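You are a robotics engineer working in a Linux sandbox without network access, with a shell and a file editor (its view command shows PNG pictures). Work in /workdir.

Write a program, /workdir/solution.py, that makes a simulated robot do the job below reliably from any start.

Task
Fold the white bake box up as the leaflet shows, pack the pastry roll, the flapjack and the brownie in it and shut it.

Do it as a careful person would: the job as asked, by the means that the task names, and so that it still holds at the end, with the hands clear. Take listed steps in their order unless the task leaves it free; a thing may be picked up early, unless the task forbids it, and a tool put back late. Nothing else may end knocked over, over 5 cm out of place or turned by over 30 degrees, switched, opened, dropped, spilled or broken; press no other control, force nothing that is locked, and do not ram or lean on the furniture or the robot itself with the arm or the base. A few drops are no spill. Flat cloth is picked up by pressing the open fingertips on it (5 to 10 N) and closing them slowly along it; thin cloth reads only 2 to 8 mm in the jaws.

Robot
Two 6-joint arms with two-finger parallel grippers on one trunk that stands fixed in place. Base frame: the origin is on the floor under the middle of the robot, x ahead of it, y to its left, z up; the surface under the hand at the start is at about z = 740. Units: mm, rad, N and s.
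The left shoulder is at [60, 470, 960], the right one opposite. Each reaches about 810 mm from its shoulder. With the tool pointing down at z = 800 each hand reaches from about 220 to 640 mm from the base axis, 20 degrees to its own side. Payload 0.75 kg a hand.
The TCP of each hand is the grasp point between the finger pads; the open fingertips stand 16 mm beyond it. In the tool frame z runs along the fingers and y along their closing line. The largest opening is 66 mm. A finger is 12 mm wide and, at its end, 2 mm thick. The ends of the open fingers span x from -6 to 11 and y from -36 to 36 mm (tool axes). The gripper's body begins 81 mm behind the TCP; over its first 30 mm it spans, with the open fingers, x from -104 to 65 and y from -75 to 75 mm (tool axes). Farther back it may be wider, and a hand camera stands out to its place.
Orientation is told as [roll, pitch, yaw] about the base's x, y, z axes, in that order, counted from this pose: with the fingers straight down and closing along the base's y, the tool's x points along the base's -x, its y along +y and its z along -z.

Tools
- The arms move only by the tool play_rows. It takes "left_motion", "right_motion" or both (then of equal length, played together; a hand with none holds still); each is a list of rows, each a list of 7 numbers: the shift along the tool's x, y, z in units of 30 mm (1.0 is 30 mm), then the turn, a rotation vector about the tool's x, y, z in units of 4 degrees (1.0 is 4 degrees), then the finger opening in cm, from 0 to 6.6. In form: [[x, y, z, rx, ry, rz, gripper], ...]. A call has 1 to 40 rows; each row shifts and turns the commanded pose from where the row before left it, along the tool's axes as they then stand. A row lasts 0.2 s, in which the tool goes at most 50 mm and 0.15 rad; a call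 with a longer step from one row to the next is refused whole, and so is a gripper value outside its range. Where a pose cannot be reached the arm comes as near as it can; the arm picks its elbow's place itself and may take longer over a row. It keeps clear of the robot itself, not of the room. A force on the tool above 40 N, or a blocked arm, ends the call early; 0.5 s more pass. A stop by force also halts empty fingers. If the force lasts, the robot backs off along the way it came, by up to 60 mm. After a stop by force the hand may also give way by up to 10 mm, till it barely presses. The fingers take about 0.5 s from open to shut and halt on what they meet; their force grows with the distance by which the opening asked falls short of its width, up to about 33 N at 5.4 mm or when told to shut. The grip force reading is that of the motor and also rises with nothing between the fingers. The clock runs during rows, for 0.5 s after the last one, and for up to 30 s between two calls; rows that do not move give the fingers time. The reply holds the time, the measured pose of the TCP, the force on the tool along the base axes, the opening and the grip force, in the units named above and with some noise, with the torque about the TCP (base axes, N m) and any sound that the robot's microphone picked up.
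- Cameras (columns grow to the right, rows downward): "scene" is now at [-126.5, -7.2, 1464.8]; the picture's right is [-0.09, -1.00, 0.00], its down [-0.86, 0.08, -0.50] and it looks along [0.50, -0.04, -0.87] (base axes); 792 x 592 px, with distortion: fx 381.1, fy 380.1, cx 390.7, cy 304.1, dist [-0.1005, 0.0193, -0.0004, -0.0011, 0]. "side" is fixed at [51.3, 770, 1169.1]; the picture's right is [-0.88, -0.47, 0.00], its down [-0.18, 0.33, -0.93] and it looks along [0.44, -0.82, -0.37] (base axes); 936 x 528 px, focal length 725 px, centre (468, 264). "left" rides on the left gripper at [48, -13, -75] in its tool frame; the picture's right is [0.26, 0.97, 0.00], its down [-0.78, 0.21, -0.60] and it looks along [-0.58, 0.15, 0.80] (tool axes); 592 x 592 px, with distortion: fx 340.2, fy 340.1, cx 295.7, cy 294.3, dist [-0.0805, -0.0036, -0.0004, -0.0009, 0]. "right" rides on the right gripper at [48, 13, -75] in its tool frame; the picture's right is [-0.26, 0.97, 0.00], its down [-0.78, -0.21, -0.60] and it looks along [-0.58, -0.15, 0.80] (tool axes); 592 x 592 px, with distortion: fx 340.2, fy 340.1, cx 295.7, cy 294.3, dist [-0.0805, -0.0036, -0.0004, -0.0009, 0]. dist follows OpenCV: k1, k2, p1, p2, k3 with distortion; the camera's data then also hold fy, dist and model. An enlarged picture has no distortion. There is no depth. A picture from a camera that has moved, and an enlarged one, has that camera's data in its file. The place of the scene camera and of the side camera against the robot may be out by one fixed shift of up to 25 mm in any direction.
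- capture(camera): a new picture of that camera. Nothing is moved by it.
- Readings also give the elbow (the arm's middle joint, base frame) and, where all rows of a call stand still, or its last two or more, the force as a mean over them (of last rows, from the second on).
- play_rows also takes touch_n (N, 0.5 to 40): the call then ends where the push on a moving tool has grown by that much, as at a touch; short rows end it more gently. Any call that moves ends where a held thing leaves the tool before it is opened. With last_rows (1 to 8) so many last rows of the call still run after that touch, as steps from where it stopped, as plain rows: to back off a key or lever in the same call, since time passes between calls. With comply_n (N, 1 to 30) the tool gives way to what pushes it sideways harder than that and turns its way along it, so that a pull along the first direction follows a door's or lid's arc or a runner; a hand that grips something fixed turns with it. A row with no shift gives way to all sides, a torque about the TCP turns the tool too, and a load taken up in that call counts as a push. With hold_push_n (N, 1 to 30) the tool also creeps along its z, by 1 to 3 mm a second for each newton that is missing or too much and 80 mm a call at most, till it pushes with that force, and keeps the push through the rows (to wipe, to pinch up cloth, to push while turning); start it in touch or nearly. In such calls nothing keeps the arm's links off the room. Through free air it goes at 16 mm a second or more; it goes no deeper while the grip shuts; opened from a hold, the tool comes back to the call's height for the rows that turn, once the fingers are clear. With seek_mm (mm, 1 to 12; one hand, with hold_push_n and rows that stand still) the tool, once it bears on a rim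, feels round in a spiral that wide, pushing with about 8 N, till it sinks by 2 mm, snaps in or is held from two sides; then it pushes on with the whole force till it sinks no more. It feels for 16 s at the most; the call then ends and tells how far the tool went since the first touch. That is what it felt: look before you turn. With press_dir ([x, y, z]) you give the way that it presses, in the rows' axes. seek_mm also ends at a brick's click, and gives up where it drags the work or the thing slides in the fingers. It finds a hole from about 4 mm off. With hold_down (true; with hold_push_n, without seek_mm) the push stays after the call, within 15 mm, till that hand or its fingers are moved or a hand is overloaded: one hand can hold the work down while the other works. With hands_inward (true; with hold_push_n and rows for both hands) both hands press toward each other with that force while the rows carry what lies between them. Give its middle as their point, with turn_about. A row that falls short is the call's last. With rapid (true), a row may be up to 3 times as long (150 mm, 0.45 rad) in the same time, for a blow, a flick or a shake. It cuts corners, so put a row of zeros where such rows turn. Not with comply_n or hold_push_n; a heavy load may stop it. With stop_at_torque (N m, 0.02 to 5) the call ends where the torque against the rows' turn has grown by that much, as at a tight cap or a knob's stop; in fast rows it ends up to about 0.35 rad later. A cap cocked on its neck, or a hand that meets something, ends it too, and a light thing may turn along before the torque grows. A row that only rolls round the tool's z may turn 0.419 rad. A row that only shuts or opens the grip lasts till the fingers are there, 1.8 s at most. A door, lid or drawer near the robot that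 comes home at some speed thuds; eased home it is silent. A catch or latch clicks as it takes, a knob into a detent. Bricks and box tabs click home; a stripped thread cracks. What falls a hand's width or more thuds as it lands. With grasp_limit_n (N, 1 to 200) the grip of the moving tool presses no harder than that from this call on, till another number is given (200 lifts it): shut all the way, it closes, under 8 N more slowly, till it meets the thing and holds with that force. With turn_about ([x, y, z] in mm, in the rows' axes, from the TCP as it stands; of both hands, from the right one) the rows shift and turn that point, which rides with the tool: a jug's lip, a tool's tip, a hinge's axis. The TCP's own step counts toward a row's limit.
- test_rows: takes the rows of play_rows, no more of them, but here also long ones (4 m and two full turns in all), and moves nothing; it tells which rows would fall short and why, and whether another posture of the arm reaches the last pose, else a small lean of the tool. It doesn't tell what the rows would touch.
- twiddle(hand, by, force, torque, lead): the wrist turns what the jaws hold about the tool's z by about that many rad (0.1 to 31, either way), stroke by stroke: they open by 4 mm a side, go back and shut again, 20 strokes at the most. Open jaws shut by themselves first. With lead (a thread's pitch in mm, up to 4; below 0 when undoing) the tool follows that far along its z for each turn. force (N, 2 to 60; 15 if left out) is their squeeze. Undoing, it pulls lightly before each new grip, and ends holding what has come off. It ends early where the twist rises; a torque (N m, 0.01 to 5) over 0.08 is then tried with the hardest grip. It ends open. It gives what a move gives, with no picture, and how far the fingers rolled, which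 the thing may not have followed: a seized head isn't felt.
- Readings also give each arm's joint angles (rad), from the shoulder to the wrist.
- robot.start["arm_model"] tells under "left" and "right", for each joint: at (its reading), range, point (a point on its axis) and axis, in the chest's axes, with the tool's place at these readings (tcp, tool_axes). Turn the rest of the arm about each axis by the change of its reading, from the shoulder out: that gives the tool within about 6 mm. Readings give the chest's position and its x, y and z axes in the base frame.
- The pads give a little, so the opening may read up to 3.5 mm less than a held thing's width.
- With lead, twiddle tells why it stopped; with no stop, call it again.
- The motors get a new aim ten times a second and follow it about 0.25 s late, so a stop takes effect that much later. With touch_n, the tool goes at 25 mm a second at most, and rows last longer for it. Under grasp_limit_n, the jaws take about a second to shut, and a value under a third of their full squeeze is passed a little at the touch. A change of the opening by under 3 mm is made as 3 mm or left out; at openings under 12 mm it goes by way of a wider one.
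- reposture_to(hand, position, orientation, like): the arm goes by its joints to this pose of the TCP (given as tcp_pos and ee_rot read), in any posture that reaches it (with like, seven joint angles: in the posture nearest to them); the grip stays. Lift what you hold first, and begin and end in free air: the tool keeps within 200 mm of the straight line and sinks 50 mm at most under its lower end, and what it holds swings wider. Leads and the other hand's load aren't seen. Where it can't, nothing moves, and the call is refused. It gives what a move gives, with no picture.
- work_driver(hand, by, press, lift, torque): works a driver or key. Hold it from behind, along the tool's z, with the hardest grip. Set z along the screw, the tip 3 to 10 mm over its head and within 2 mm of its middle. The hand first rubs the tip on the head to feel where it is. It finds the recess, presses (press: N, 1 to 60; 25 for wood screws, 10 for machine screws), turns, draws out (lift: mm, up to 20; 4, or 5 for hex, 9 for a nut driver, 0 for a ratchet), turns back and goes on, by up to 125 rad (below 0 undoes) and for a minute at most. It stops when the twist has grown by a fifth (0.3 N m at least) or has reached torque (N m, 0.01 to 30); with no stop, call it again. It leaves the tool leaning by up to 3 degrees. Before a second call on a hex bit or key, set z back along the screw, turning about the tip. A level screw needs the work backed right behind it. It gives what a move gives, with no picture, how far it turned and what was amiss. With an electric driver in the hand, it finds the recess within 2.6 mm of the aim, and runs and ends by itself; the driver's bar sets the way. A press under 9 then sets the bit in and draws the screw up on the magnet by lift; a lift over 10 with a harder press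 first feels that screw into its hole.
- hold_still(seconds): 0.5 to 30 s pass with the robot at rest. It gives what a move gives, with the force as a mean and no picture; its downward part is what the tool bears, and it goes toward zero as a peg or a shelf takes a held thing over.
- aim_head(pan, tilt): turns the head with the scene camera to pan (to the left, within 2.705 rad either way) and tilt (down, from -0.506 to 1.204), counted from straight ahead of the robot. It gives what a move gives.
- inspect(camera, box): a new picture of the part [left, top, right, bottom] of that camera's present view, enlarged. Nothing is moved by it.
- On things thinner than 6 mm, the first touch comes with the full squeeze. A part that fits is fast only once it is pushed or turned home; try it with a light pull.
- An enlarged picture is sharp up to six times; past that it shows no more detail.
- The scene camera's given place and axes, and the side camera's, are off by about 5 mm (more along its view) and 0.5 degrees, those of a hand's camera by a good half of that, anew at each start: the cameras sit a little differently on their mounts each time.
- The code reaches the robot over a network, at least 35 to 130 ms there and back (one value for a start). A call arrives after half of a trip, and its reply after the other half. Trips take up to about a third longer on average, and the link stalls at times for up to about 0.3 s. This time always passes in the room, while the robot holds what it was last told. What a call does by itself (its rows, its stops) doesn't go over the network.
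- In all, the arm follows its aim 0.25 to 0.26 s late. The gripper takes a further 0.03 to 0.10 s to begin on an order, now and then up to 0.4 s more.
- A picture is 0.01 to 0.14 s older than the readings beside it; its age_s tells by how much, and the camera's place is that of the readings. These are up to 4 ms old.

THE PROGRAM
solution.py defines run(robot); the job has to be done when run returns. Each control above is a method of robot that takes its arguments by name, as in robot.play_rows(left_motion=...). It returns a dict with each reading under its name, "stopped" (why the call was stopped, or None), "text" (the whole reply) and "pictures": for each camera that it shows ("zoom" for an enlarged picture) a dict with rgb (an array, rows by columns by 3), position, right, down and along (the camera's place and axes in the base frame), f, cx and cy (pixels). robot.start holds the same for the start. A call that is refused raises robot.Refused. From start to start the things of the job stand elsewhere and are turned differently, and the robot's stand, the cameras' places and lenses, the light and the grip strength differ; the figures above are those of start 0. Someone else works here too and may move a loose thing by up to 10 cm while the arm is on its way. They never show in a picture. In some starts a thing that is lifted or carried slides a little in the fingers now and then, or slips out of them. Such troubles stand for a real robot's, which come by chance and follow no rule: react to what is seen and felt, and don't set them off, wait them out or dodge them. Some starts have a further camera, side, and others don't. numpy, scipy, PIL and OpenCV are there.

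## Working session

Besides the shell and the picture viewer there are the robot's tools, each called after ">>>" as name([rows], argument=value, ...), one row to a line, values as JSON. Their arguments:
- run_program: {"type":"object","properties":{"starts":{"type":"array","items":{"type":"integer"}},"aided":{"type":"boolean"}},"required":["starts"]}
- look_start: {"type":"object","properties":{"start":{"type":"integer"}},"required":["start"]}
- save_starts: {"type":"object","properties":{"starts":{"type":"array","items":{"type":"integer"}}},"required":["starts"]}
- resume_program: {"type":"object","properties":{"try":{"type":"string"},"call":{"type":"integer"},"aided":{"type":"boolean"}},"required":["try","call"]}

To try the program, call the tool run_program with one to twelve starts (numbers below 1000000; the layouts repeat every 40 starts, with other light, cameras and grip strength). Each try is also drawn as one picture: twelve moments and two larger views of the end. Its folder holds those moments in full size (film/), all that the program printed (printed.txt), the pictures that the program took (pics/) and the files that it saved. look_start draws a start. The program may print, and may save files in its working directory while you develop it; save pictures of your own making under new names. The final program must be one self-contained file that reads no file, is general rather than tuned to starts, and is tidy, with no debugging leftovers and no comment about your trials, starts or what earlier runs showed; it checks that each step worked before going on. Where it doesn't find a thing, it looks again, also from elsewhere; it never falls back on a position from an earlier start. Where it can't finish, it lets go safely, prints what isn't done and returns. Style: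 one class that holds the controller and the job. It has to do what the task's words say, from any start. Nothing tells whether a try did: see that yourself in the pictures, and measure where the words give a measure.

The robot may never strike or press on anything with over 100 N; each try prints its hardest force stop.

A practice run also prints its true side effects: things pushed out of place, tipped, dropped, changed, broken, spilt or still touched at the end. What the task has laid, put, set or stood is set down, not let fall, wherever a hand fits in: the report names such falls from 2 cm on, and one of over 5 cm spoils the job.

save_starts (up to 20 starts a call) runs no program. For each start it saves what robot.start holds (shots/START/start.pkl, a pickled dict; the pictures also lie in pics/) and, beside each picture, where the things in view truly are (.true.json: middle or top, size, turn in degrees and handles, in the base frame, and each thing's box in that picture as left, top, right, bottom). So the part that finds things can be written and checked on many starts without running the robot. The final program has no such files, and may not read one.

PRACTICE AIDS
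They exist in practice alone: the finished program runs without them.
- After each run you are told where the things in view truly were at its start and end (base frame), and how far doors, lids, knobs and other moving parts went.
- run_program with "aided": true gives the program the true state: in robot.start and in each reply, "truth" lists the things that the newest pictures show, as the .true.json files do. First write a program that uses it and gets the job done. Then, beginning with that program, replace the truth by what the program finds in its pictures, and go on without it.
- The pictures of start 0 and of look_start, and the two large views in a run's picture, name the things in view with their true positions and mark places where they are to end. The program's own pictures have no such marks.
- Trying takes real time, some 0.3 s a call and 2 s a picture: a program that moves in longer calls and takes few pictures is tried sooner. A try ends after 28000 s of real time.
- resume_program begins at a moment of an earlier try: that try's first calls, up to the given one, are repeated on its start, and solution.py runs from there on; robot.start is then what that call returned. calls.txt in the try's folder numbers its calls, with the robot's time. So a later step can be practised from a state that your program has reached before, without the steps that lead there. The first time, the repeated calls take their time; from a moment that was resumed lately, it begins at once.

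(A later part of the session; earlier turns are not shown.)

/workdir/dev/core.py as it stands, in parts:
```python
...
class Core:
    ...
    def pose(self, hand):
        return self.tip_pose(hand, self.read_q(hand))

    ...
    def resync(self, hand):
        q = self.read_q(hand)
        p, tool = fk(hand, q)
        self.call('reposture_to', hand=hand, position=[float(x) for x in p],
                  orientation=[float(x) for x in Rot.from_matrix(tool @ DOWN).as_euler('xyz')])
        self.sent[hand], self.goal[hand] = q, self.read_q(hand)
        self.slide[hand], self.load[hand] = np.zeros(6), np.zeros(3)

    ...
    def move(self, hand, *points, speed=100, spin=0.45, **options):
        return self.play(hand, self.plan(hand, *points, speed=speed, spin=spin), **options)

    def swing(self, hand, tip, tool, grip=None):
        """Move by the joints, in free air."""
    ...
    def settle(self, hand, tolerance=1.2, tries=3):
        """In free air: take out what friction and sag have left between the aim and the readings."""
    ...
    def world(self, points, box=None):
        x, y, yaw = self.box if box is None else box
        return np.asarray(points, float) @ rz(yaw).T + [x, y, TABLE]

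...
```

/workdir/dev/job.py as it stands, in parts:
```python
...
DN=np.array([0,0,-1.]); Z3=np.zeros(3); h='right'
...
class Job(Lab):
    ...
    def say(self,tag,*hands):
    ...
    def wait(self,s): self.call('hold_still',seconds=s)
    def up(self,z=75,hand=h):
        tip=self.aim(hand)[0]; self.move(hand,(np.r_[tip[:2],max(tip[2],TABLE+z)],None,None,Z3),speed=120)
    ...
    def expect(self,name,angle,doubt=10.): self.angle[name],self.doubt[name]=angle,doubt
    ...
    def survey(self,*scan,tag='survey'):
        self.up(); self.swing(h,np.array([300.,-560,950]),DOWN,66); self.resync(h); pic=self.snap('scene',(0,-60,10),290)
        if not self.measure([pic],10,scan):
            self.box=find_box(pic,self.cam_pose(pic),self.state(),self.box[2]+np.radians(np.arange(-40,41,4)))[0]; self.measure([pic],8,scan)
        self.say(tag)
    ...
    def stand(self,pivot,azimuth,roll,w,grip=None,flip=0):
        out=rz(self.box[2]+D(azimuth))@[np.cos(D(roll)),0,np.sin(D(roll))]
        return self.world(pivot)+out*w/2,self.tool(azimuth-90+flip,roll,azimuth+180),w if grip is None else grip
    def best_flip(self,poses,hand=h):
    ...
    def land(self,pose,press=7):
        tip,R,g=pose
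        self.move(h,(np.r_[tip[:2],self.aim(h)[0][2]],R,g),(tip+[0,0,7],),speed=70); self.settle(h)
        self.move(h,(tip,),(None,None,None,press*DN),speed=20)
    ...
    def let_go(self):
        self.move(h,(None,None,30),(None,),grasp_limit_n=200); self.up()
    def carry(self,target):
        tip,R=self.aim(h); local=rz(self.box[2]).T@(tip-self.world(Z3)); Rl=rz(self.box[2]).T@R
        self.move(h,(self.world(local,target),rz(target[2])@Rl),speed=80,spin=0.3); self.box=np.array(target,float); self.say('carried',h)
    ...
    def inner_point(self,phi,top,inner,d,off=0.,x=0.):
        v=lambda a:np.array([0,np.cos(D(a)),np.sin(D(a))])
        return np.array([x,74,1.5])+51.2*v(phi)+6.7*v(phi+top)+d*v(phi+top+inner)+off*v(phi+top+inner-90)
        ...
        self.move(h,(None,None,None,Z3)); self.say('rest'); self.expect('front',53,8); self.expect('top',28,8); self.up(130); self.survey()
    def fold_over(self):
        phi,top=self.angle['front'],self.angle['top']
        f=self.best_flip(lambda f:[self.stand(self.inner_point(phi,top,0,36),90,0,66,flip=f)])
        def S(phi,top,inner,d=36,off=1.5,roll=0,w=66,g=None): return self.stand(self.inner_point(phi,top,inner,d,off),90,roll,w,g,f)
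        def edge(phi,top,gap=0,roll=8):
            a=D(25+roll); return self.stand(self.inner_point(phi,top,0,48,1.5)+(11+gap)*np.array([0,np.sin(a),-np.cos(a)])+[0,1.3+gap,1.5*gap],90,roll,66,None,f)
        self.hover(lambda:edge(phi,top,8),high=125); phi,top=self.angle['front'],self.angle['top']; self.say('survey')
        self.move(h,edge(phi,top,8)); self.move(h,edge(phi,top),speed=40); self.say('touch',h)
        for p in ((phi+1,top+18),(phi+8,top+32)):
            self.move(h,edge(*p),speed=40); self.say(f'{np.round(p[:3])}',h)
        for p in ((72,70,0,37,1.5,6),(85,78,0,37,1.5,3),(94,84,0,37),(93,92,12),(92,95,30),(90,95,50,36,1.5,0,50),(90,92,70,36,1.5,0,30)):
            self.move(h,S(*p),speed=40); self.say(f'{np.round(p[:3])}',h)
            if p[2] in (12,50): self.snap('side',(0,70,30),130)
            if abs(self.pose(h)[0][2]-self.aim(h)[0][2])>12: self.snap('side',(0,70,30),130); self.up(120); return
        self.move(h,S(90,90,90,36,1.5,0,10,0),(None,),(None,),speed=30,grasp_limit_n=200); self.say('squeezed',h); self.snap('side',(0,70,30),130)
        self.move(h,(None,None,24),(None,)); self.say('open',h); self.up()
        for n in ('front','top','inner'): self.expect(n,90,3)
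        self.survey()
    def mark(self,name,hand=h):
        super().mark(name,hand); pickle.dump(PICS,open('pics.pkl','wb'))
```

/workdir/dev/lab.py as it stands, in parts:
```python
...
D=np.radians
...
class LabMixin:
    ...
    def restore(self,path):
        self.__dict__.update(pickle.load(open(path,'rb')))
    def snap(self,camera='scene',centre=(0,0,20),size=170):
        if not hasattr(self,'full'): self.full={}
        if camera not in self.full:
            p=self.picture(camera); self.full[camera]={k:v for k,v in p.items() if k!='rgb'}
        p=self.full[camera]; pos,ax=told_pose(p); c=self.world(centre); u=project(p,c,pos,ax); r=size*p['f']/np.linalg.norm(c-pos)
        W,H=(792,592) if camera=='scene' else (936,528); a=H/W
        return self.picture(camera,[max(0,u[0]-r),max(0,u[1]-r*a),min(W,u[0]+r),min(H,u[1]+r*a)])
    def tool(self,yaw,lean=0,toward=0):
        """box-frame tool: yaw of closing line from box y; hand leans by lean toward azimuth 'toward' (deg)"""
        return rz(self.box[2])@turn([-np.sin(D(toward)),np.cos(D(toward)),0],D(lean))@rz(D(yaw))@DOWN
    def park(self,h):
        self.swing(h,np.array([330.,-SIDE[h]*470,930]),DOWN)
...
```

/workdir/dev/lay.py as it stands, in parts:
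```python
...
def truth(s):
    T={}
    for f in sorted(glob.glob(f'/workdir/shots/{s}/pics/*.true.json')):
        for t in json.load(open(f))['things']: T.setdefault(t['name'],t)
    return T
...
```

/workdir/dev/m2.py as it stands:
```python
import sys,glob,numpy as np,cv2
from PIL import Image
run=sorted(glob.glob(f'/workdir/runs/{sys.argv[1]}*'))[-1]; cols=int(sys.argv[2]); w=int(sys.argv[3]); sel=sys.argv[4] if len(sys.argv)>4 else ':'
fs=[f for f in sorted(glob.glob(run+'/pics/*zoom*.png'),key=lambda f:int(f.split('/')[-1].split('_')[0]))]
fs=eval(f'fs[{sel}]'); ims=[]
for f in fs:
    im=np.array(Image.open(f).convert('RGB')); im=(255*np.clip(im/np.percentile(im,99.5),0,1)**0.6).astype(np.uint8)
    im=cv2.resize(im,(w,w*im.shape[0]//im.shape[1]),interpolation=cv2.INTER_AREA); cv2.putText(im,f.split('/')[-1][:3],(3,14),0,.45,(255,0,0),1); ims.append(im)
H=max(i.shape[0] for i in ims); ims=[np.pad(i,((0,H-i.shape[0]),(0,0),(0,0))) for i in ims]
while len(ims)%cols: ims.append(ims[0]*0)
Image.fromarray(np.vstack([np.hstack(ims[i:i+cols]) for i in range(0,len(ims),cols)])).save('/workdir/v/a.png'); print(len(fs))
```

View /workdir/v/leaf.png

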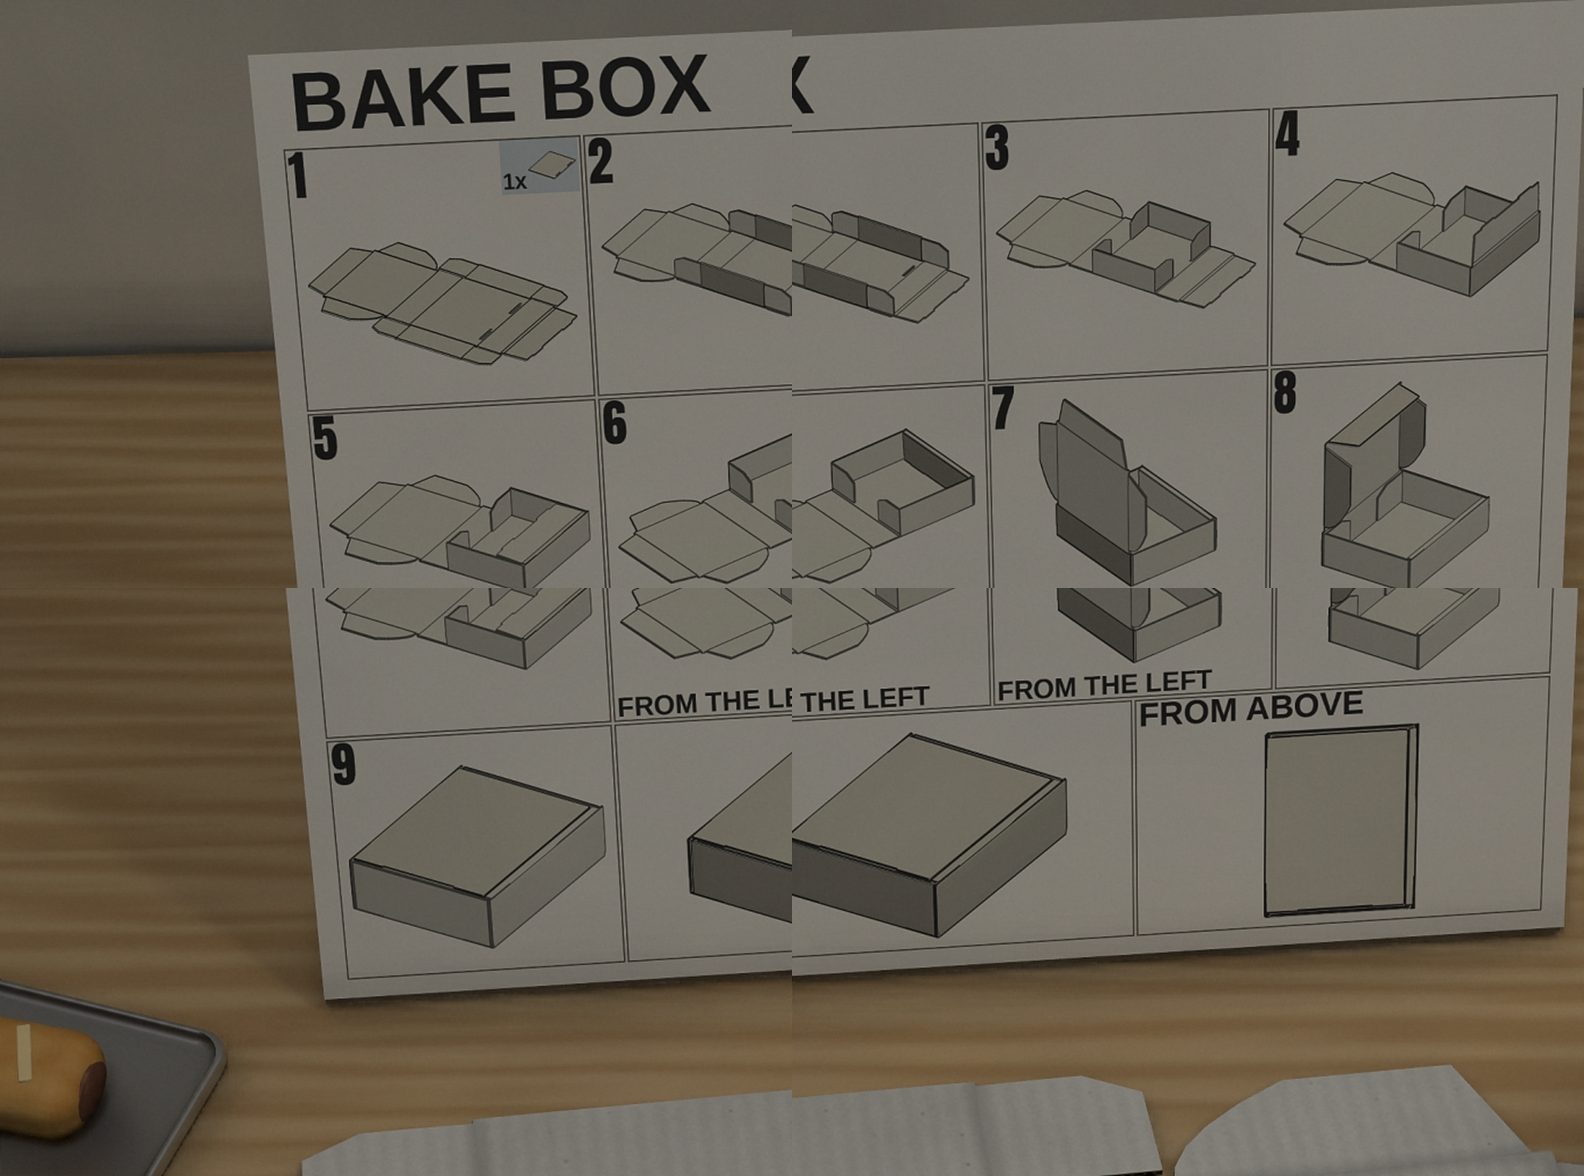

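View /workdir/v/a.png

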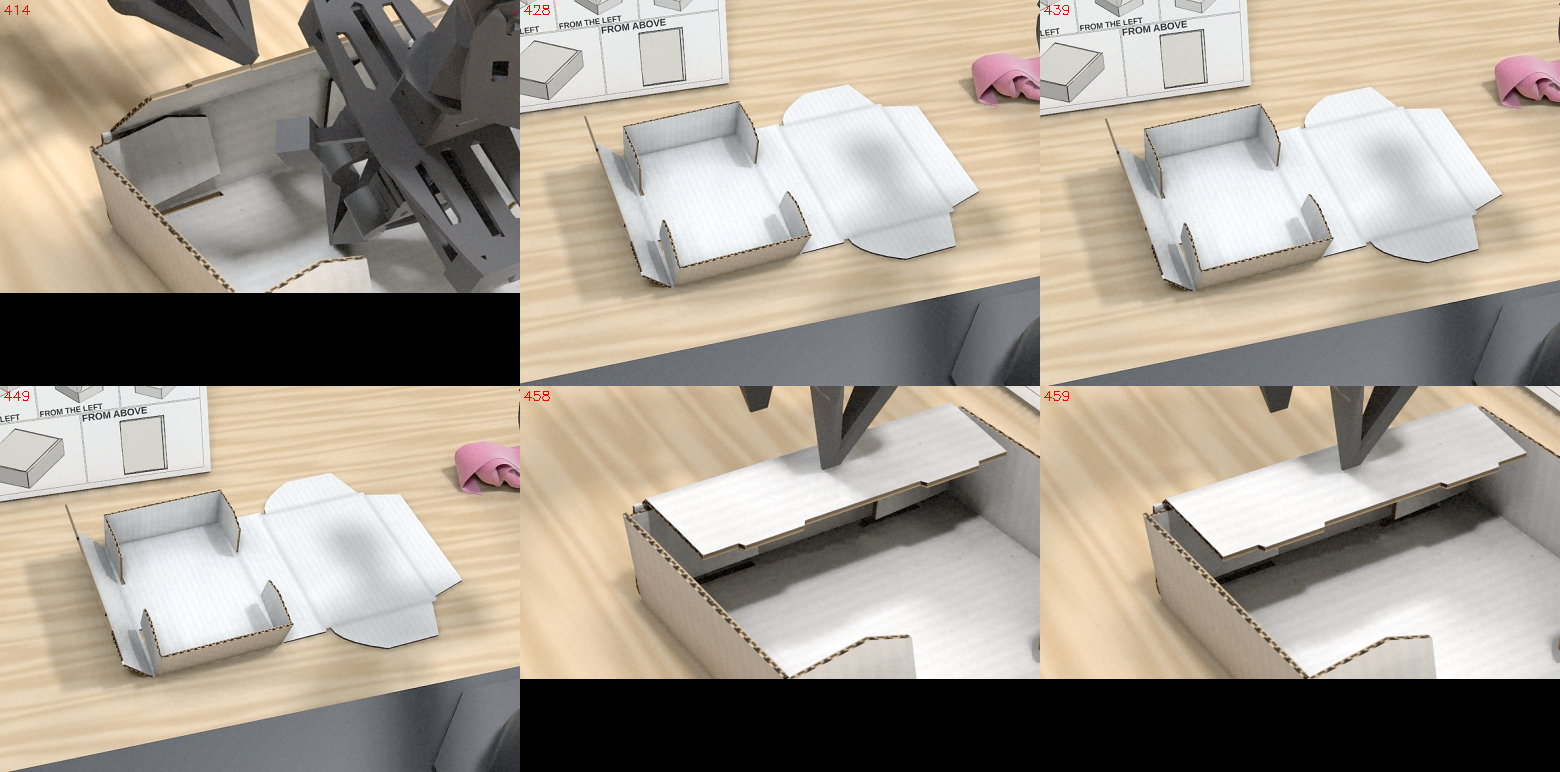

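```bash
cd /workdir; python - <<'E'
s=open('dev/job.py').read()
a=s.index("    def fold_over(self):"); b=s.index("    def mark(self,name,hand=h):")
s=s[:a]+'''    def fold_over(self):
        phi,top=self.angle['front'],self.angle['top']
        f=self.best_flip(lambda f:[self.stand(self.inner_point(phi,top,0,36),90,0,66,flip=f)])
        def S(phi,top,inner,d=32,roll=0,w=66,g=None): return self.stand(self.inner_point(phi,top,inner,d,1.5),90,roll,w,g,f)
        def edge(phi,top,depth,gap=0,roll=5):
            a=D(25+roll); return self.stand(self.inner_point(phi,top,0,48,1.5)+depth*np.array([0,np.sin(a),-np.cos(a)])+[0,1.3+gap,0],90,roll,66,None,f)
        tip,R,g=edge(phi,top,7,10); self.up(125); self.swing(h,tip+[0,0,45],R,g); self.move(h,(tip,)); self.settle(h)
        for u,depth in ((0,7),(.25,11),(.5,15),(.7,18)):
            self.move(h,edge(phi+(92-phi)*u,top+17*u,depth),speed=40); self.say(f'edge {u}',h)
        for p in ((92,50,0,30,3),(92,70,0,31),(92,90,0),(91,92,20),(90,92,40,32,0,45),(90,92,58,32,0,33),(90,92,74,32,0,22)):
            self.move(h,S(*p),speed=40); self.say(f'{np.round(p[:3])}',h)
            if p[2] in (20,58): self.snap('side',(0,70,30),130)
            if abs(self.pose(h)[0][2]-self.aim(h)[0][2])>25: break
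        else:
            self.move(h,S(90,90,90,32,0,10,0),(None,),(None,),speed=30,grasp_limit_n=200); self.say('squeezed',h); self.snap('side',(0,70,30),130)
            self.wait(3); self.move(h,(None,None,24),(None,)); self.say('open',h)
        self.up(120)
        for n in ('front','top','inner'): self.expect(n,90,3)
        self.survey()
'''+s[b:]
open('dev/job.py','w').write(s)
E
cat > solution.py <<'E'
import sys; sys.path.insert(0,'/workdir/dev')
from job import *
def run(robot):
    j=Job(robot); j.restore('/workdir/runs/034_start16/d.pkl')
    j.fold_over(); j.mark('e')
E
tail -3 runs/034_start16/calls.txt; sed -n 375,379p runs/034_start16/calls.txt
```

```text
405 968.8 s inspect
406 970.2 s play_rows
407 971.1 s play_rows
375 885.9 s reposture_to
376 886.0 s inspect
377 887.0 s play_rows
378 887.8 s play_rows
379 895.8 s play_rows
```

>>> resume_program(try="034_start16", call=377, aided=true)

```text
start 16: the program ran to its end; ended at 944 s after 31 calls; force stops 0; side effects: none; picture: runs/035_start16/film.png
truly, at the start (base frame, mm): white bake box middle [400.0, -53.0, 741.0], turned -178.0 degrees; pastry roll middle [580.0, 286.0, 758.0], turned -76.0 degrees; white bake box inside top [400.0, -55.0, 743.0], turned -178.0 degrees; flapjack middle [506.0, 273.0, 755.0], turned -85.0 degrees; brownie middle [429.0, 260.0, 756.0], turned -72.0 degrees; white bake box right side middle [283.0, -56.0, 741.0], turned to 0.0 degrees (shut 90.0, open 0.0); white bake box back wall middle [403.0, -153.0, 741.0], turned to -0.0 degrees (shut 90.0, open 0.0); white bake box right back ear middle [286.0, -156.0, 741.0], turned to 0.0 degrees (shut 90.0, open 0.0); white bake box front wall middle [397.0, 47.0, 741.0], turned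 to -0.0 degrees (shut 90.0, open 0.0); white bake box right front ear middle [280.0, 43.0, 741.0], turned to -0.0 degrees (shut 90.0, open 0.0); white bake box wall top middle [396.0, 75.0, 741.0], turned to -0.0 degrees (shut 90.0, open 0.0); white bake box left side middle [517.0, -50.0, 741.0], turned to 0.0 degrees (shut 90.0, open 0.0); white bake box inner wall middle [396.0, 104.0, 741.0], turned to -0.0 degrees (shut 90.0, open 0.0); baking sheet middle [506.0, 273.0, 744.0], turned -80.0 degrees; white bake box left back ear middle [520.0, -149.0, 741.0], turned to 0.0 degrees (shut 90.0, open 0.0); white bake box lid middle [405.0, -247.0, 741.0], turned to 0.0 degrees (shut 90.0, open 0.0)
truly, at the end (base frame, mm): white bake box middle [399.0, -329.0, 741.0], turned -175.0 degrees; pastry roll middle [580.0, 286.0, 758.0], turned -76.0 degrees; white bake box inside top [399.0, -331.0, 743.0], turned -175.0 degrees; flapjack middle [506.0, 273.0, 755.0], turned -85.0 degrees; brownie middle [429.0, 260.0, 756.0], turned -72.0 degrees; white bake box right lid wing middle [308.0, -535.0, 742.0], turned to 0.1 degrees (shut 90.0, open 0.0); white bake box right back ear middle [336.0, -406.0, 772.0], turned to 89.4 degrees (shut 90.0, open 0.0); white bake box lid middle [414.0, -523.0, 741.0], turned to -0.0 degrees (shut 90.0, open 0.0); white bake box lid flap middle [421.0, -613.0, 742.0], turned to 0.0 degrees (shut 90.0, open 0.0); white bake box back wall middle [406.0, -429.0, 741.0], turned to 0.0 degrees (shut 90.0, open 0.0); orange t-shirt middle [534.0, 604.0, 775.0], its own corners (two of the hem, then the upper outer ends) [[594.0, 628.0, 741.0], [543.0, 581.0, 741.0], [428.0, 615.0, 741.0], [510.0, 643.0, 741.0]], the middle of its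 top edge [518.0, 625.0, 817.0], 17% lying open; white bake box right side middle [302.0, -337.0, 767.0], turned to 79.1 degrees (shut 90.0, open 0.0); white bake box left back ear middle [470.0, -395.0, 770.0], turned to 89.8 degrees (shut 90.0, open 0.0); white bake box left lid wing middle [520.0, -518.0, 742.0], turned to 0.2 degrees (shut 90.0, open 0.0); lens cloth middle [487.0, -726.0, 756.0], its own corners [[459.0, -654.0, 741.0], [467.0, -733.0, 741.0], [551.0, -842.0, 741.0], [428.0, -752.0, 741.0]], 24% lying open; baking sheet middle [506.0, 273.0, 744.0], turned -80.0 degrees
truly, parts that move: white bake box right side turns from 90 (shut) to 0 (open) degrees: 0 at the start, 0 to 79.1 on the way, 79.1 at the end; white bake box back wall turns from 90 (shut) to 0 (open) degrees: -0 at the start, -0.3 to 0.1 on the way, 0 at the end; white bake box right back ear turns from 90 (shut) to 0 (open) degrees: 0 at the start, 0 to 90 on the way, 89.4 at the end; white bake box front wall turns from 90 (shut) to 0 (open) degrees: -0 at the start, -0.5 to 91 on the way, 50.8 at the end; white bake box right front ear turns from 90 (shut) to 0 (open) degrees: -0 at the start, -0 to 96 on the way, 92.5 at the end; white bake box wall top turns from 90 (shut) to 0 (open) degrees: -0 at the start, -0.1 to 69.4 on the way, 32.3 at the end; white bake box left side turns from 90 (shut) to 0 (open) degrees: 0 at the start, 0 to 84 on the way, 83.5 at the end; white bake box inner wall turns from 90 (shut) to 0 (open) degrees: -0 at the start, -0.9 to 14.4 on the way, 1.4 at the end
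  <378> right joints allow a turn about the tool's z of: [3.316, -2.618]
[385] edge 0: box 390,-250,4 t0 err -0,-1,0.1 fr50 to27 LS84 LFE91 LBE90 RS79(82) RFE93 RBE90 | tip [  3. 158.  93.] e [3. 1. 2.] w66 g0
[386] edge 0.25: box 391,-261,4 t0 err -1,11,0.0 fr52 to29 in2 | tip [  2. 139.  97.] e [2. 2. 3.] w66 g0
[387] edge 0.5: box 393,-278,4 t0 err -3,27,0.3 to32(28) | tip [  3. 120.  97.] e [3. 3. 4.] w66 g0
[388] edge 0.7: box 393,-278,4 t0 err -3,27,0.2 to44(28) in7(0) | tip [  3. 107.  95.] e [3. 6. 8.] w66 g0
[389] [92 50  0]: box 393,-278,4 t0 err -3,27,0.2 fr75(50) to40(28) in5(0) | tip [ 2. 80. 83.] e [2. 3. 5.] w66 g0
[390] [92 70  0]: box 393,-282,4 t0 err -3,31,0.2 fr85(50) | tip [ 1. 71. 68.] e [1. 2. 2.] w66 g0
[391] [92 90  0]: box 393,-284,4 t0 err -3,33,0.1 fr91(50) to34(28) in2 LFE97(91) RFE96 | tip [ 2. 72. 58.] e [2. 6. 5.] w66 g0
[392] [91 92 20]: box 393,-284,4 t0 err -3,33,0.2 fr81(50) LFE91 RFE93 | tip [ 3. 82. 58.] e [ 3. 12. 17.] w66 g0
  <393> 4.09 times; it has an f, cx and cy of its own
[394] [90 92 40]: box 398,-321,5 t0 err -8,70,-0.9 fr34(50) to69(28) in11(0) | tip [ 2. 70. 35.] e [2. 5. 3.] w44 g0
[395] [90 92 58]: box 398,-329,5 t0 err -8,78,-0.6 fr54(50) to37(28) in2 | tip [ 1. 67. 24.] e [ 1.  1. -1.] w33 g0
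[397] [90 92 74]: box 399,-329,5 t0 err -9,79,-0.7 fr51 to32(28) | tip [ 5. 72. 23.] e [5. 3. 1.] w22 g0
[398] squeezed: box 399,-329,5 t0 err -9,79,-0.7  | tip [ 5. 75. 22.] e [5. 4. 1.] w0 g22
[401] open: box 399,-329,5 t0 err -9,79,-0.7  | tip [ 6. 75. 22.] e [6. 4. 1.] w24 g0
  poor fit 407 16 342
[407] survey: box 398,-329,5 t0 err -0,-1,0.1 frnan(90) tonan(90) innan(90) LSnan(83) LFEnan(91) LBE90 RS79 RFEnan(94) RBE89
saved e at call 408
```

```bash
cd /workdir; cat dev/lay.py; cat > dev/an11.py <<'E'
import sys; sys.path.insert(0,'/workdir/dev')
import io,contextlib
with contextlib.redirect_stdout(io.StringIO()):
    from lay import *
import numpy as np
def rect(c,yaw,a,b):
    R=np.array([[np.cos(yaw),-np.sin(yaw)],[np.sin(yaw),np.cos(yaw)]]); P=[]
    for u in np.linspace(-1,1,41): P+=[(u*a,b),(u*a,-b),(a,u*b),(-a,u*b)]
    return np.array(P)/2@R.T+c[:2]
for s in range(40):
    T=truth(s); out=f'{s:2d}'
    b=T['white bake box']; out+=f" box {b['centre'][:2]} {b['yaw']:.0f}"
    if 'baking sheet' in T:
        t=T['baking sheet']; P=rect(np.array(t['centre']),np.radians(t['yaw']),*t['size'][:2]); m=np.abs(P[:,0]-385)<105
        out+=f" tray {t['centre'][:2]} {t['yaw']:.0f} ymin {P[:,1].min():.0f} in lane {P[m,1].min() if m.any() else 999:.0f}"
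    for n in ('pastry roll','flapjack','brownie'):
        t=T[n]; out+=f" {n[:2]} {int(t['centre'][0])},{int(t['centre'][1])},{t['yaw']:.0f}"
    print(out)
E
python dev/an11.py
```

```text
import json,glob,numpy as np,sys,pickle
sys.path.insert(0,'/workdir/dev')
from core import *
from PIL import Image
def truth(s):
    T={}
    for f in sorted(glob.glob(f'/workdir/shots/{s}/pics/*.true.json')):
        for t in json.load(open(f))['things']: T.setdefault(t['name'],t)
    return T
def boxpose(T):
    b=T['white bake box']; c=np.array(b['centre'][:2])
    ref={'right side':(-91.5,0),'left side':(91.5,0),'front wall':(0,74),'back wall':(0,-74)}
    A=[(0,0)];B=[c]
    for k,v in ref.items():
        if 'white bake box '+k in T: A.append(v);B.append(T['white bake box '+k]['pivot'][:2])
    A=np.array(A,float);B=np.array(B,float); a=A-A.mean(0); bb=B-B.mean(0)
    yaw=np.arctan2((a[:,0]*bb[:,1]-a[:,1]*bb[:,0]).sum(),(a*bb).sum())
    return np.array([*(B.mean(0)-rz(yaw)[:2,:2]@A.mean(0)),yaw])
if __name__=='__main__':
  tiles=[]
  for s in range(40):
    T=truth(s); st=pickle.load(open(f'/workdir/shots/{s}/start.pkl','rb')); p=st['pictures']['scene']
    k=5.; X,Y=np.meshgrid(np.arange(950,100,-k),np.arange(600,-900,-k),indexing='ij')
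    uv=project(p,np.stack([X,Y,X*0+740],-1),*told_pose(p)); im=sample(p['rgb'],uv); im=(255*np.clip(im/np.percentile(im,99.5),0,1)**0.7).astype(np.uint8)
    px=lambda x,y:(int((600-y)/k),int((950-x)/k))
    for h in HANDS: cv2.circle(im,px(*SHOULDER[h][:2]),int(700/k),(255,0,0),1)
    cv2.putText(im,str(s),(3,14),0,.5,(255,255,0),2); tiles.append(im)
  Image.fromarray(np.vstack([np.hstack(tiles[i:i+5]) for i in range(0,40,5)])).save('/workdir/v/a.png')
 0 box [388.0, -37.0] -176 tray [474.0, 248.0] -110 ymin 130 in lane 158 pa 545,222,-106 fl 474,248,-115 br 401,275,-102
 1 box [410.0, -187.0] -177 tray [451.0, 197.0] 48 ymin 54 in lane 58 pa 395,247,52 fl 451,197,43 br 509,145,56
 2 box [417.0, -145.0] -175 pa 467,250,52 fl 523,200,43 br 581,147,56
 3 box [444.0, -196.0] 24 tray [496.0, 262.0] -10 ymin 125 in lane 137 pa 509,335,-6 fl 496,262,-15 br 483,185,-2
 4 box [480.0, -137.0] -173 tray [500.0, 169.0] -72 ymin 54 in lane 54 pa 571,193,-68 fl 500,169,-77 br 426,145,-64
 5 box [401.0, -108.0] 160 tray [369.0, 180.0] -75 ymin 70 in lane 74 pa 441,200,-71 fl 369,180,-80 br 294,160,-67
 6 box [416.0, -116.0] -164 tray [396.0, 252.0] 76 ymin 144 in lane 147 pa 324,270,80 fl 396,252,71 br 472,234,84
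 7 box [437.0, -79.0] 153 tray [422.0, 235.0] 110 ymin 117 in lane 117 pa 352,209,114 fl 422,235,105 br 495,262,118
 8 box [390.0, -115.0] 140 tray [392.0, 274.0] -117 ymin 146 in lane 146 pa 459,240,-113 fl 392,274,-122 br 323,310,-109
 9 box [421.0, -256.0] 157 tray [448.0, 180.0] 160 ymin 35 in lane 35 pa 423,109,164 fl 448,180,155 br 475,253,168
10 box [397.0, -114.0] 154 tray [524.0, 218.0] 17 ymin 75 in lane 75 pa 502,290,21 fl 524,218,12 br 547,144,25
11 box [404.0, -85.0] 178 tray [433.0, 260.0] 28 ymin 112 in lane 112 pa 397,326,32 fl 433,260,23 br 470,192,36
12 box [448.0, -120.0] -158 tray [396.0, 188.0] -102 ymin 84 in lane 86 pa 469,172,-98 fl 396,188,-107 br 320,205,-94
13 box [437.0, -146.0] -161 pa 523,175,-105 fl 453,200,-114 br 379,226,-101
14 box [412.0, -156.0] 167 pa 448,158,-147 fl 412,224,-156 br 374,292,-143
15 box [395.0, -103.0] 175 tray [487.0, 256.0] -2 ymin 128 in lane 131 pa 490,331,2 fl 487,256,-7 br 484,178,6
16 box [400.0, -53.0] -178 tray [506.0, 273.0] -80 ymin 173 in lane 173 pa 580,286,-76 fl 506,273,-85 br 429,260,-72
17 box [505.0, -278.0] -167 tray [426.0, 130.0] -9 ymin -6 in lane -6 pa 438,204,-5 fl 426,130,-14 br 413,53,-1
18 box [405.0, -265.0] 146 tray [458.0, 109.0] -65 ymin -16 in lane -16 pa 526,140,-61 fl 458,109,-70 br 387,76,-57
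19 box [395.0, -194.0] -179 tray [376.0, 139.0] -33 ymin -9 in lane -9 pa 417,202,-29 fl 376,139,-38 br 333,74,-25
20 box [393.0, -145.0] 176 tray [501.0, 270.0] 136 ymin 125 in lane 125 pa 448,216,140 fl 501,270,131 br 555,326,144
21 box [461.0, -171.0] 177 tray [433.0, 167.0] -155 ymin 20 in lane 20 pa 465,99,-151 fl 433,167,-160 br 400,237,-147
22 box [452.0, -207.0] -177 tray [414.0, 129.0] 9 ymin -7 in lane -7 pa 402,203,13 fl 414,129,4 br 426,52,17
23 box [437.0, -331.0] 146 tray [400.0, 111.0] 128 ymin -29 in lane -29 pa 341,65,132 fl 400,111,123 br 461,159,136
24 box [451.0, -47.0] 163 tray [394.0, 313.0] -79 ymin 211 in lane 211 pa 467,327,-75 fl 394,313,-84 br 317,298,-71
25 box [492.0, -261.0] -153 pa 656,132,-103 fl 584,154,-112 br 509,176,-99
26 box [441.0, -85.0] 145 tray [459.0, 218.0] 109 ymin 102 in lane 102 pa 388,193,113 fl 459,218,104 br 532,243,117
27 box [490.0, -186.0] 175 tray [377.0, 80.0] -80 ymin -20 in lane -18 pa 451,93,-76 fl 377,80,-85 br 300,67,-72
28 box [402.0, -119.0] -179 tray [424.0, 329.0] 60 ymin 197 in lane 200 pa 359,366,64 fl 424,329,55 br 492,290,68
29 box [396.0, -161.0] 157 tray [430.0, 145.0] -116 ymin 18 in lane 29 pa 497,113,-112 fl 430,145,-121 br 360,179,-108
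30 box [401.0, -303.0] 172 tray [396.0, 99.0] 62 ymin -30 in lane -30 pa 330,134,66 fl 396,99,57 br 465,62,70
31 box [430.0, -189.0] -172 tray [320.0, 212.0] -19 ymin 68 in lane 68 pa 344,283,-15 fl 320,212,-24 br 294,139,-11
32 box [396.0, -249.0] 175 tray [377.0, 115.0] -14 ymin -26 in lane -26 pa 395,188,-10 fl 377,115,-19 br 358,39,-6
33 box [392.0, -229.0] -167 tray [433.0, 122.0] -28 ymin -26 in lane -26 pa 468,188,-24 fl 433,122,-33 br 396,53,-20
34 box [436.0, -118.0] -166 tray [535.0, 177.0] -90 ymin 97 in lane 97 pa 610,177,-86 fl 535,177,-95 br 457,177,-82
35 box [464.0, -83.0] 173 tray [542.0, 254.0] -29 ymin 106 in lane 141 pa 578,320,-25 fl 542,254,-34 br 504,186,-21
36 box [405.0, -119.0] 165 tray [460.0, 217.0] 163 ymin 74 in lane 78 pa 439,145,167 fl 460,217,158 br 483,291,171
37 box [444.0, -159.0] -170 tray [497.0, 272.0] 120 ymin 140 in lane 140 pa 432,235,124 fl 497,272,115 br 565,311,128
38 box [389.0, -33.0] 162 tray [436.0, 322.0] 47 ymin 178 in lane 178 pa 381,373,51 fl 436,322,42 br 493,269,55
39 box [423.0, -261.0] 153 tray [318.0, 114.0] 7 ymin -20 in lane -16 pa 309,189,11 fl 318,114,2 br 327,37,15
```

```bash
cd /workdir; python - <<'E'
s=open('dev/job.py').read()
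a=s.index("    def fold_over(self):"); b=s.index("    def mark(self,name,hand=h):")
s=s[:a]+'''    def anchor(self,y=-100):
        pose=lambda:(self.world((0,y,3)),self.tool(90+f,25,-90),56)
        f=0; f=self.best_flip(lambda g:[(pose()[0],self.tool(90+g,25,-90))])
        tip,R,g=pose(); self.up(130); self.swing(h,tip+[0,0,110],R,g); self.land(pose(),10); self.say('anchored',h)
    def shift(self,target):
        a=D(self.angle['right side']); f=self.best_flip(lambda f:[(self.world((-91,0,25)),self.tool(90+f))])
        pose=lambda:(self.world((-91.5-24*np.cos(a),0,25)),self.tool(90+f),30)
        tip,R,g=pose(); self.up(130); self.swing(h,tip+[0,0,70],R,g); self.move(h,(tip,),speed=70); self.move(h,(None,None,0),grasp_limit_n=15); self.say('held',h)
        self.carry(target); self.let_go(); self.up(130); self.survey()
    def fold_over(self):
        l='left'; self.anchor(); phi,top=self.angle['front'],self.angle['top']
        def S(phi,top,inner,d=34,roll=0,w=0,off=1.5,g=None):
            R=rz(self.box[2])@ry(-D(22))@rx(-D(roll))@DOWN
            return self.world(self.inner_point(phi,top,inner,d,off+1.2,-15))+R[:,1]*w/2,R,w if g is None else g
        tip,R,g=S(phi,top,0,35,42,0,14); self.resync(l); self.swing(l,tip+[0,0,70],R,g); self.move(l,(tip,)); self.settle(l)
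        for p in ((phi,top,0,35,42),(70,top+9,0,35,32),(92,top+19,0,34,20),(92,70,0,33,8,46),(92,90,0,32,0,50),(91,92,20,32,0,48),(90,92,40,32,0,39),(90,92,58,32,0,30),(90,92,74,32,0,21)):
            self.move(l,S(*p),speed=40,grasp_limit_n=200); self.say(f'{np.round(p[:3])}',l)
            if p[2] in (20,58): self.snap('scene',(0,50,30),130)
            if abs(self.pose(l)[0][2]-self.aim(l)[0][2])>25: break
        else:
            self.move(l,S(90,90,90,32,0,10,0.3,0),(None,),(None,),speed=30); self.say('squeezed',l); self.snap('scene',(0,50,30),130)
            self.wait(3); self.move(l,(None,None,24),(None,)); self.say('open',l)
        self.up(120,l); self.park(l); self.move(h,(None,None,None,Z3)); self.up(120)
        for n in ('front','top','inner'): self.expect(n,90,3)
        self.survey()
'''+s[b:]
open('dev/job.py','w').write(s)
E
cat > solution.py <<'E'
import sys; sys.path.insert(0,'/workdir/dev')
from job import *
def run(robot):
    j=Job(robot); j.restore('/workdir/runs/034_start16/d.pkl')
    j.shift((378,-122,0)); j.mark('e'); j.fold_over(); j.mark('f')
E
```

```text
(no output)
```

>>> resume_program(try="034_start16", call=377, aided=true)

```text
start 16: the program ran to its end; ended at 1019 s after 57 calls; force stops 0; side effects: none; picture: runs/036_start16/film.png
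truly, at the start (base frame, mm): white bake box middle [400.0, -53.0, 741.0], turned -178.0 degrees; pastry roll middle [580.0, 286.0, 758.0], turned -76.0 degrees; white bake box inside top [400.0, -55.0, 743.0], turned -178.0 degrees; flapjack middle [506.0, 273.0, 755.0], turned -85.0 degrees; brownie middle [429.0, 260.0, 756.0], turned -72.0 degrees; white bake box right side middle [283.0, -56.0, 741.0], turned to 0.0 degrees (shut 90.0, open 0.0); white bake box back wall middle [403.0, -153.0, 741.0], turned to -0.0 degrees (shut 90.0, open 0.0); white bake box right back ear middle [286.0, -156.0, 741.0], turned to 0.0 degrees (shut 90.0, open 0.0); white bake box front wall middle [397.0, 47.0, 741.0], turned to -0.0 degrees (shut 90.0, open 0.0); white bake box right front ear middle [280.0, 43.0, 741.0], turned to -0.0 degrees (shut 90.0, open 0.0); white bake box wall top middle [396.0, 75.0, 741.0], turned to -0.0 degrees (shut 90.0, open 0.0); white bake box left side middle [517.0, -50.0, 741.0], turned to 0.0 degrees (shut 90.0, open 0.0); white bake box inner wall middle [396.0, 104.0, 741.0], turned to -0.0 degrees (shut 90.0, open 0.0); baking sheet middle [506.0, 273.0, 744.0], turned -80.0 degrees; white bake box left back ear middle [520.0, -149.0, 741.0], turned to 0.0 degrees (shut 90.0, open 0.0); white bake box lid middle [405.0, -247.0, 741.0], turned to 0.0 degrees (shut 90.0, open 0.0)
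truly, at the end (base frame, mm): white bake box middle [378.0, -119.0, 742.0], turned 179.0 degrees; pastry roll middle [580.0, 286.0, 758.0], turned -76.0 degrees; white bake box inside top [378.0, -121.0, 743.0], turned 179.0 degrees; flapjack middle [506.0, 273.0, 755.0], turned -85.0 degrees; brownie middle [429.0, 260.0, 756.0], turned -72.0 degrees; white bake box lid flap middle [374.0, -403.0, 742.0], turned to -0.0 degrees (shut 90.0, open 0.0); orange t-shirt middle [534.0, 604.0, 775.0], its own corners (two of the hem, then the upper outer ends) [[594.0, 628.0, 741.0], [543.0, 581.0, 741.0], [428.0, 615.0, 741.0], [510.0, 643.0, 741.0]], the middle of its top edge [518.0, 625.0, 817.0], 17% lying open; lens cloth middle [487.0, -726.0, 756.0], its own corners [[459.0, -652.0, 741.0], [467.0, -733.0, 741.0], [551.0, -842.0, 741.0], [429.0, -752.0, 741.0]], 24% lying open; baking sheet middle [506.0, 273.0, 744.0], turned -80.0 degrees; white bake box right lid wing middle [269.0, -315.0, 742.0], turned to 0.2 degrees (shut 90.0, open 0.0); white bake box lid middle [375.0, -313.0, 742.0], turned to 0.0 degrees (shut 90.0, open 0.0); white bake box left lid wing middle [482.0, -318.0, 742.0], turned to 0.2 degrees (shut 90.0, open 0.0); white bake box back wall middle [377.0, -219.0, 741.0], turned to -0.0 degrees (shut 90.0, open 0.0); white bake box right back ear middle [311.0, -189.0, 770.0], turned to 89.5 degrees (shut 90.0, open 0.0); white bake box left back ear middle [443.0, -191.0, 770.0], turned to 89.9 degrees (shut 90.0, open 0.0)
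truly, parts that move: white bake box right side turns from 90 (shut) to 0 (open) degrees: 0 at the start, 0 to 90.3 on the way, 83.4 at the end; white bake box back wall turns from 90 (shut) to 0 (open) degrees: -0 at the start, -0 to 1.8 on the way, -0 at the end; white bake box right back ear turns from 90 (shut) to 0 (open) degrees: 0 at the start, 0 to 89.6 on the way, 89.5 at the end; white bake box front wall turns from 90 (shut) to 0 (open) degrees: -0 at the start, -0 to 91.1 on the way, 51.8 at the end; white bake box right front ear turns from 90 (shut) to 0 (open) degrees: -0 at the start, -0 to 98 on the way, 88.9 at the end; white bake box wall top turns from 90 (shut) to 0 (open) degrees: -0 at the start, -0 to 98.2 on the way, 56 at the end; white bake box left side turns from 90 (shut) to 0 (open) degrees: 0 at the start, 0 to 90.2 on the way, 84 at the end; white bake box inner wall turns from 90 (shut) to 0 (open) degrees: -0 at the start, -0 to 60.9 on the way, 33 at the end
  <378> right joints allow a turn about the tool's z of: [3.316, -2.618]
[382] held: box 386,-249,4 t0 err 4,-2,-0.1 fr50 to27 LS84 LFE91 LBE90 RS90(82) RFE93 RBE90 | tip [-95.  -1.  23.] e [ 0. -1. -2.] w2 g15
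[383] carried: box 376,-119,-1 t0 err 2,-3,0.8  | tip [-94.   2.  24.] e [ 1.  2. -1.] w2 g15
  <391> 2.68 times; it has an f, cx and cy of its own
[391] survey: box 375,-119,-0 t0 err -0,-1,0.2 frnan(50) tonan(28) LSnan(83) LFEnan(91) LBE90 RSnan(84) RFEnan(94) RBE90
saved e at call 392
[400] anchored: box 377,-118,-0 t0 err -2,-2,-0.1 RS83 | tip [  2. -99.   4.] e [2. 1. 1.] w56 g0
  <402> left joints allow a turn about the tool's z of: [2.967, -3.142]
[408] [50. 28.  0.]: box 377,-117,-0 t0 err -2,-3,-0.1  | tip [-14. 120.  79.] e [ 1.  1. -2.] w0 g22
[409] [70. 37.  0.]: box 377,-117,-0 t0 err -2,-3,-0.1 fr72(50) | tip [-15.  85.  89.] e [-0.  3. -1.] w0 g23
[410] [92. 47.  0.]: box 377,-117,-0 t2 err -2,-3,-0.2 fr91(50) to45(28) in6(0) ba2 LFE96(91) RFE96 | tip [-13.  47.  82.] e [2. 4. 0.] w0 g23
[411] [92 70  0]: box 377,-117,-0 t0 err -2,-3,-0.2 to56(28) in10(0) ba-0 RFE98(94) | tip [-11.  56.  72.] e [ 2. -2.  8.] w46 g1
[412] [92 90  0]: box 377,-117,-0 t0 err -2,-3,-0.1 fr89(50) to70(28) in14(0) RS85 RFE96 | tip [-13.  57.  63.] e [ 2. -1.  9.] w49 g1
[413] [91 92 20]: box 377,-117,-0 t0 err -2,-3,-0.1 to86(28) LS89(83) LFE94 RS89(84) RFE94 | tip [-13.  57.  52.] e [ 2. -3.  9.] w49 g1
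[415] [90 92 40]: box 377,-117,-0 t0 err -2,-3,-0.1 to96(28) in11(0) LFE91 RFE92 | tip [-13.  57.  45.] e [ 2. -4. 12.] w40 g2
[416] [90 92 58]: box 377,-117,-1 t0 err -2,-3,0.4 fr90(50) to98(28) in33(0) LS90(83) RS90(84) | tip [-11.  62.  36.] e [ 4. -2. 10.] w30 g3
[418] [90 92 74]: box 378,-118,-1 t0 err -3,-2,0.5 in44(0) | tip [-11.  64.  36.] e [ 4. -3. 14.] w23 g9
[419] squeezed: box 379,-119,-1 t0 err -4,-1,0.7 in61(0) | tip [-9. 67. 36.] e [ 6. -3. 15.] w16 g29
[422] open: box 379,-119,-1 t0 err -4,-1,0.7 fr88(50) to90(28) in49(0) RFE90(94) | tip [-9. 65. 39.] e [ 6. -5. 19.] w23 g4
[433] survey: box 378,-119,-1 t0 err -0,-1,0.3 frnan(90) tonan(90) innan(90) LSnan(84) LFEnan(91) LBE90 RSnan(84) RFEnan(94) RBE90
saved f at call 434
```

```bash
cd /workdir; python dev/m2.py 036 3 520 1:4
```

```text
3
```

View /workdir/v/a.png

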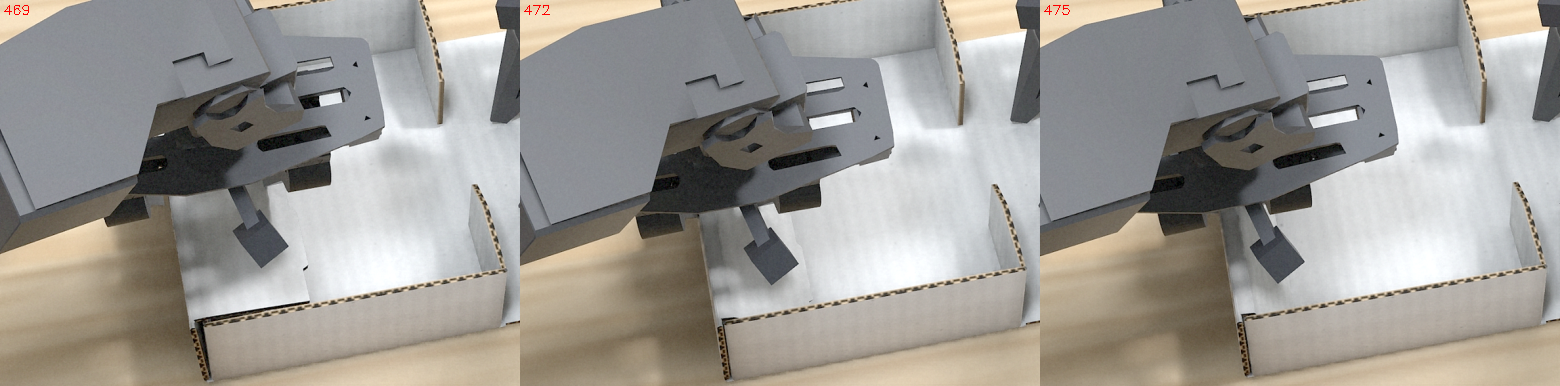

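```bash
cd /workdir; python - <<'E'
s=open('dev/job.py').read()
a=s.index("        for p in ((phi,top,0,35,42),"); b=s.index("        self.up(120,l); self.park(l); self.move(h,(None,None,None,Z3))")
s=s[:a]+'''        for p,load in (((phi,top,0,35,42),0),((70,top+9,0,35,32),0),((90,top+19,0,35,20),1),((91,70,0,35,8,48),3),((91,90,0,35,0,53),4),((90,96,16,35,0,52),4),((90,97,34,36,0,44),4),((90,97,50,37,0,34),4),((90,97,58,38,0,28),2)):
            self.move(l,(*S(*p),load*DN),speed=40,grasp_limit_n=200); self.say(f'{np.round(p[:3])}',l)
        self.snap('side',(0,50,30),130)
        self.move(l,(*S(90,90,90,36,0,10,0.3,0),Z3),(None,),(None,),speed=30); self.say('squeezed',l); self.snap('side',(0,50,30),130)
        self.wait(3); self.say('waited',l)
        self.move(l,(self.aim(l)[0]+[0,0,5],None,None,-4*DN),speed=20); self.say('pulled',l); self.move(l,(self.aim(l)[0]-[0,0,5],None,None,4*DN),speed=20); self.say('pushed',l)
        self.move(l,(None,None,24,Z3),(None,)); self.say('open',l)
'''+s[b:]
open('dev/job.py','w').write(s)
E
cat > solution.py <<'E'
import sys; sys.path.insert(0,'/workdir/dev')
from job import *
def run(robot):
    j=Job(robot); j.restore('/workdir/runs/036_start16/e.pkl')
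    j.fold_over(); j.mark('f')
E
```

```text
(no output)
```

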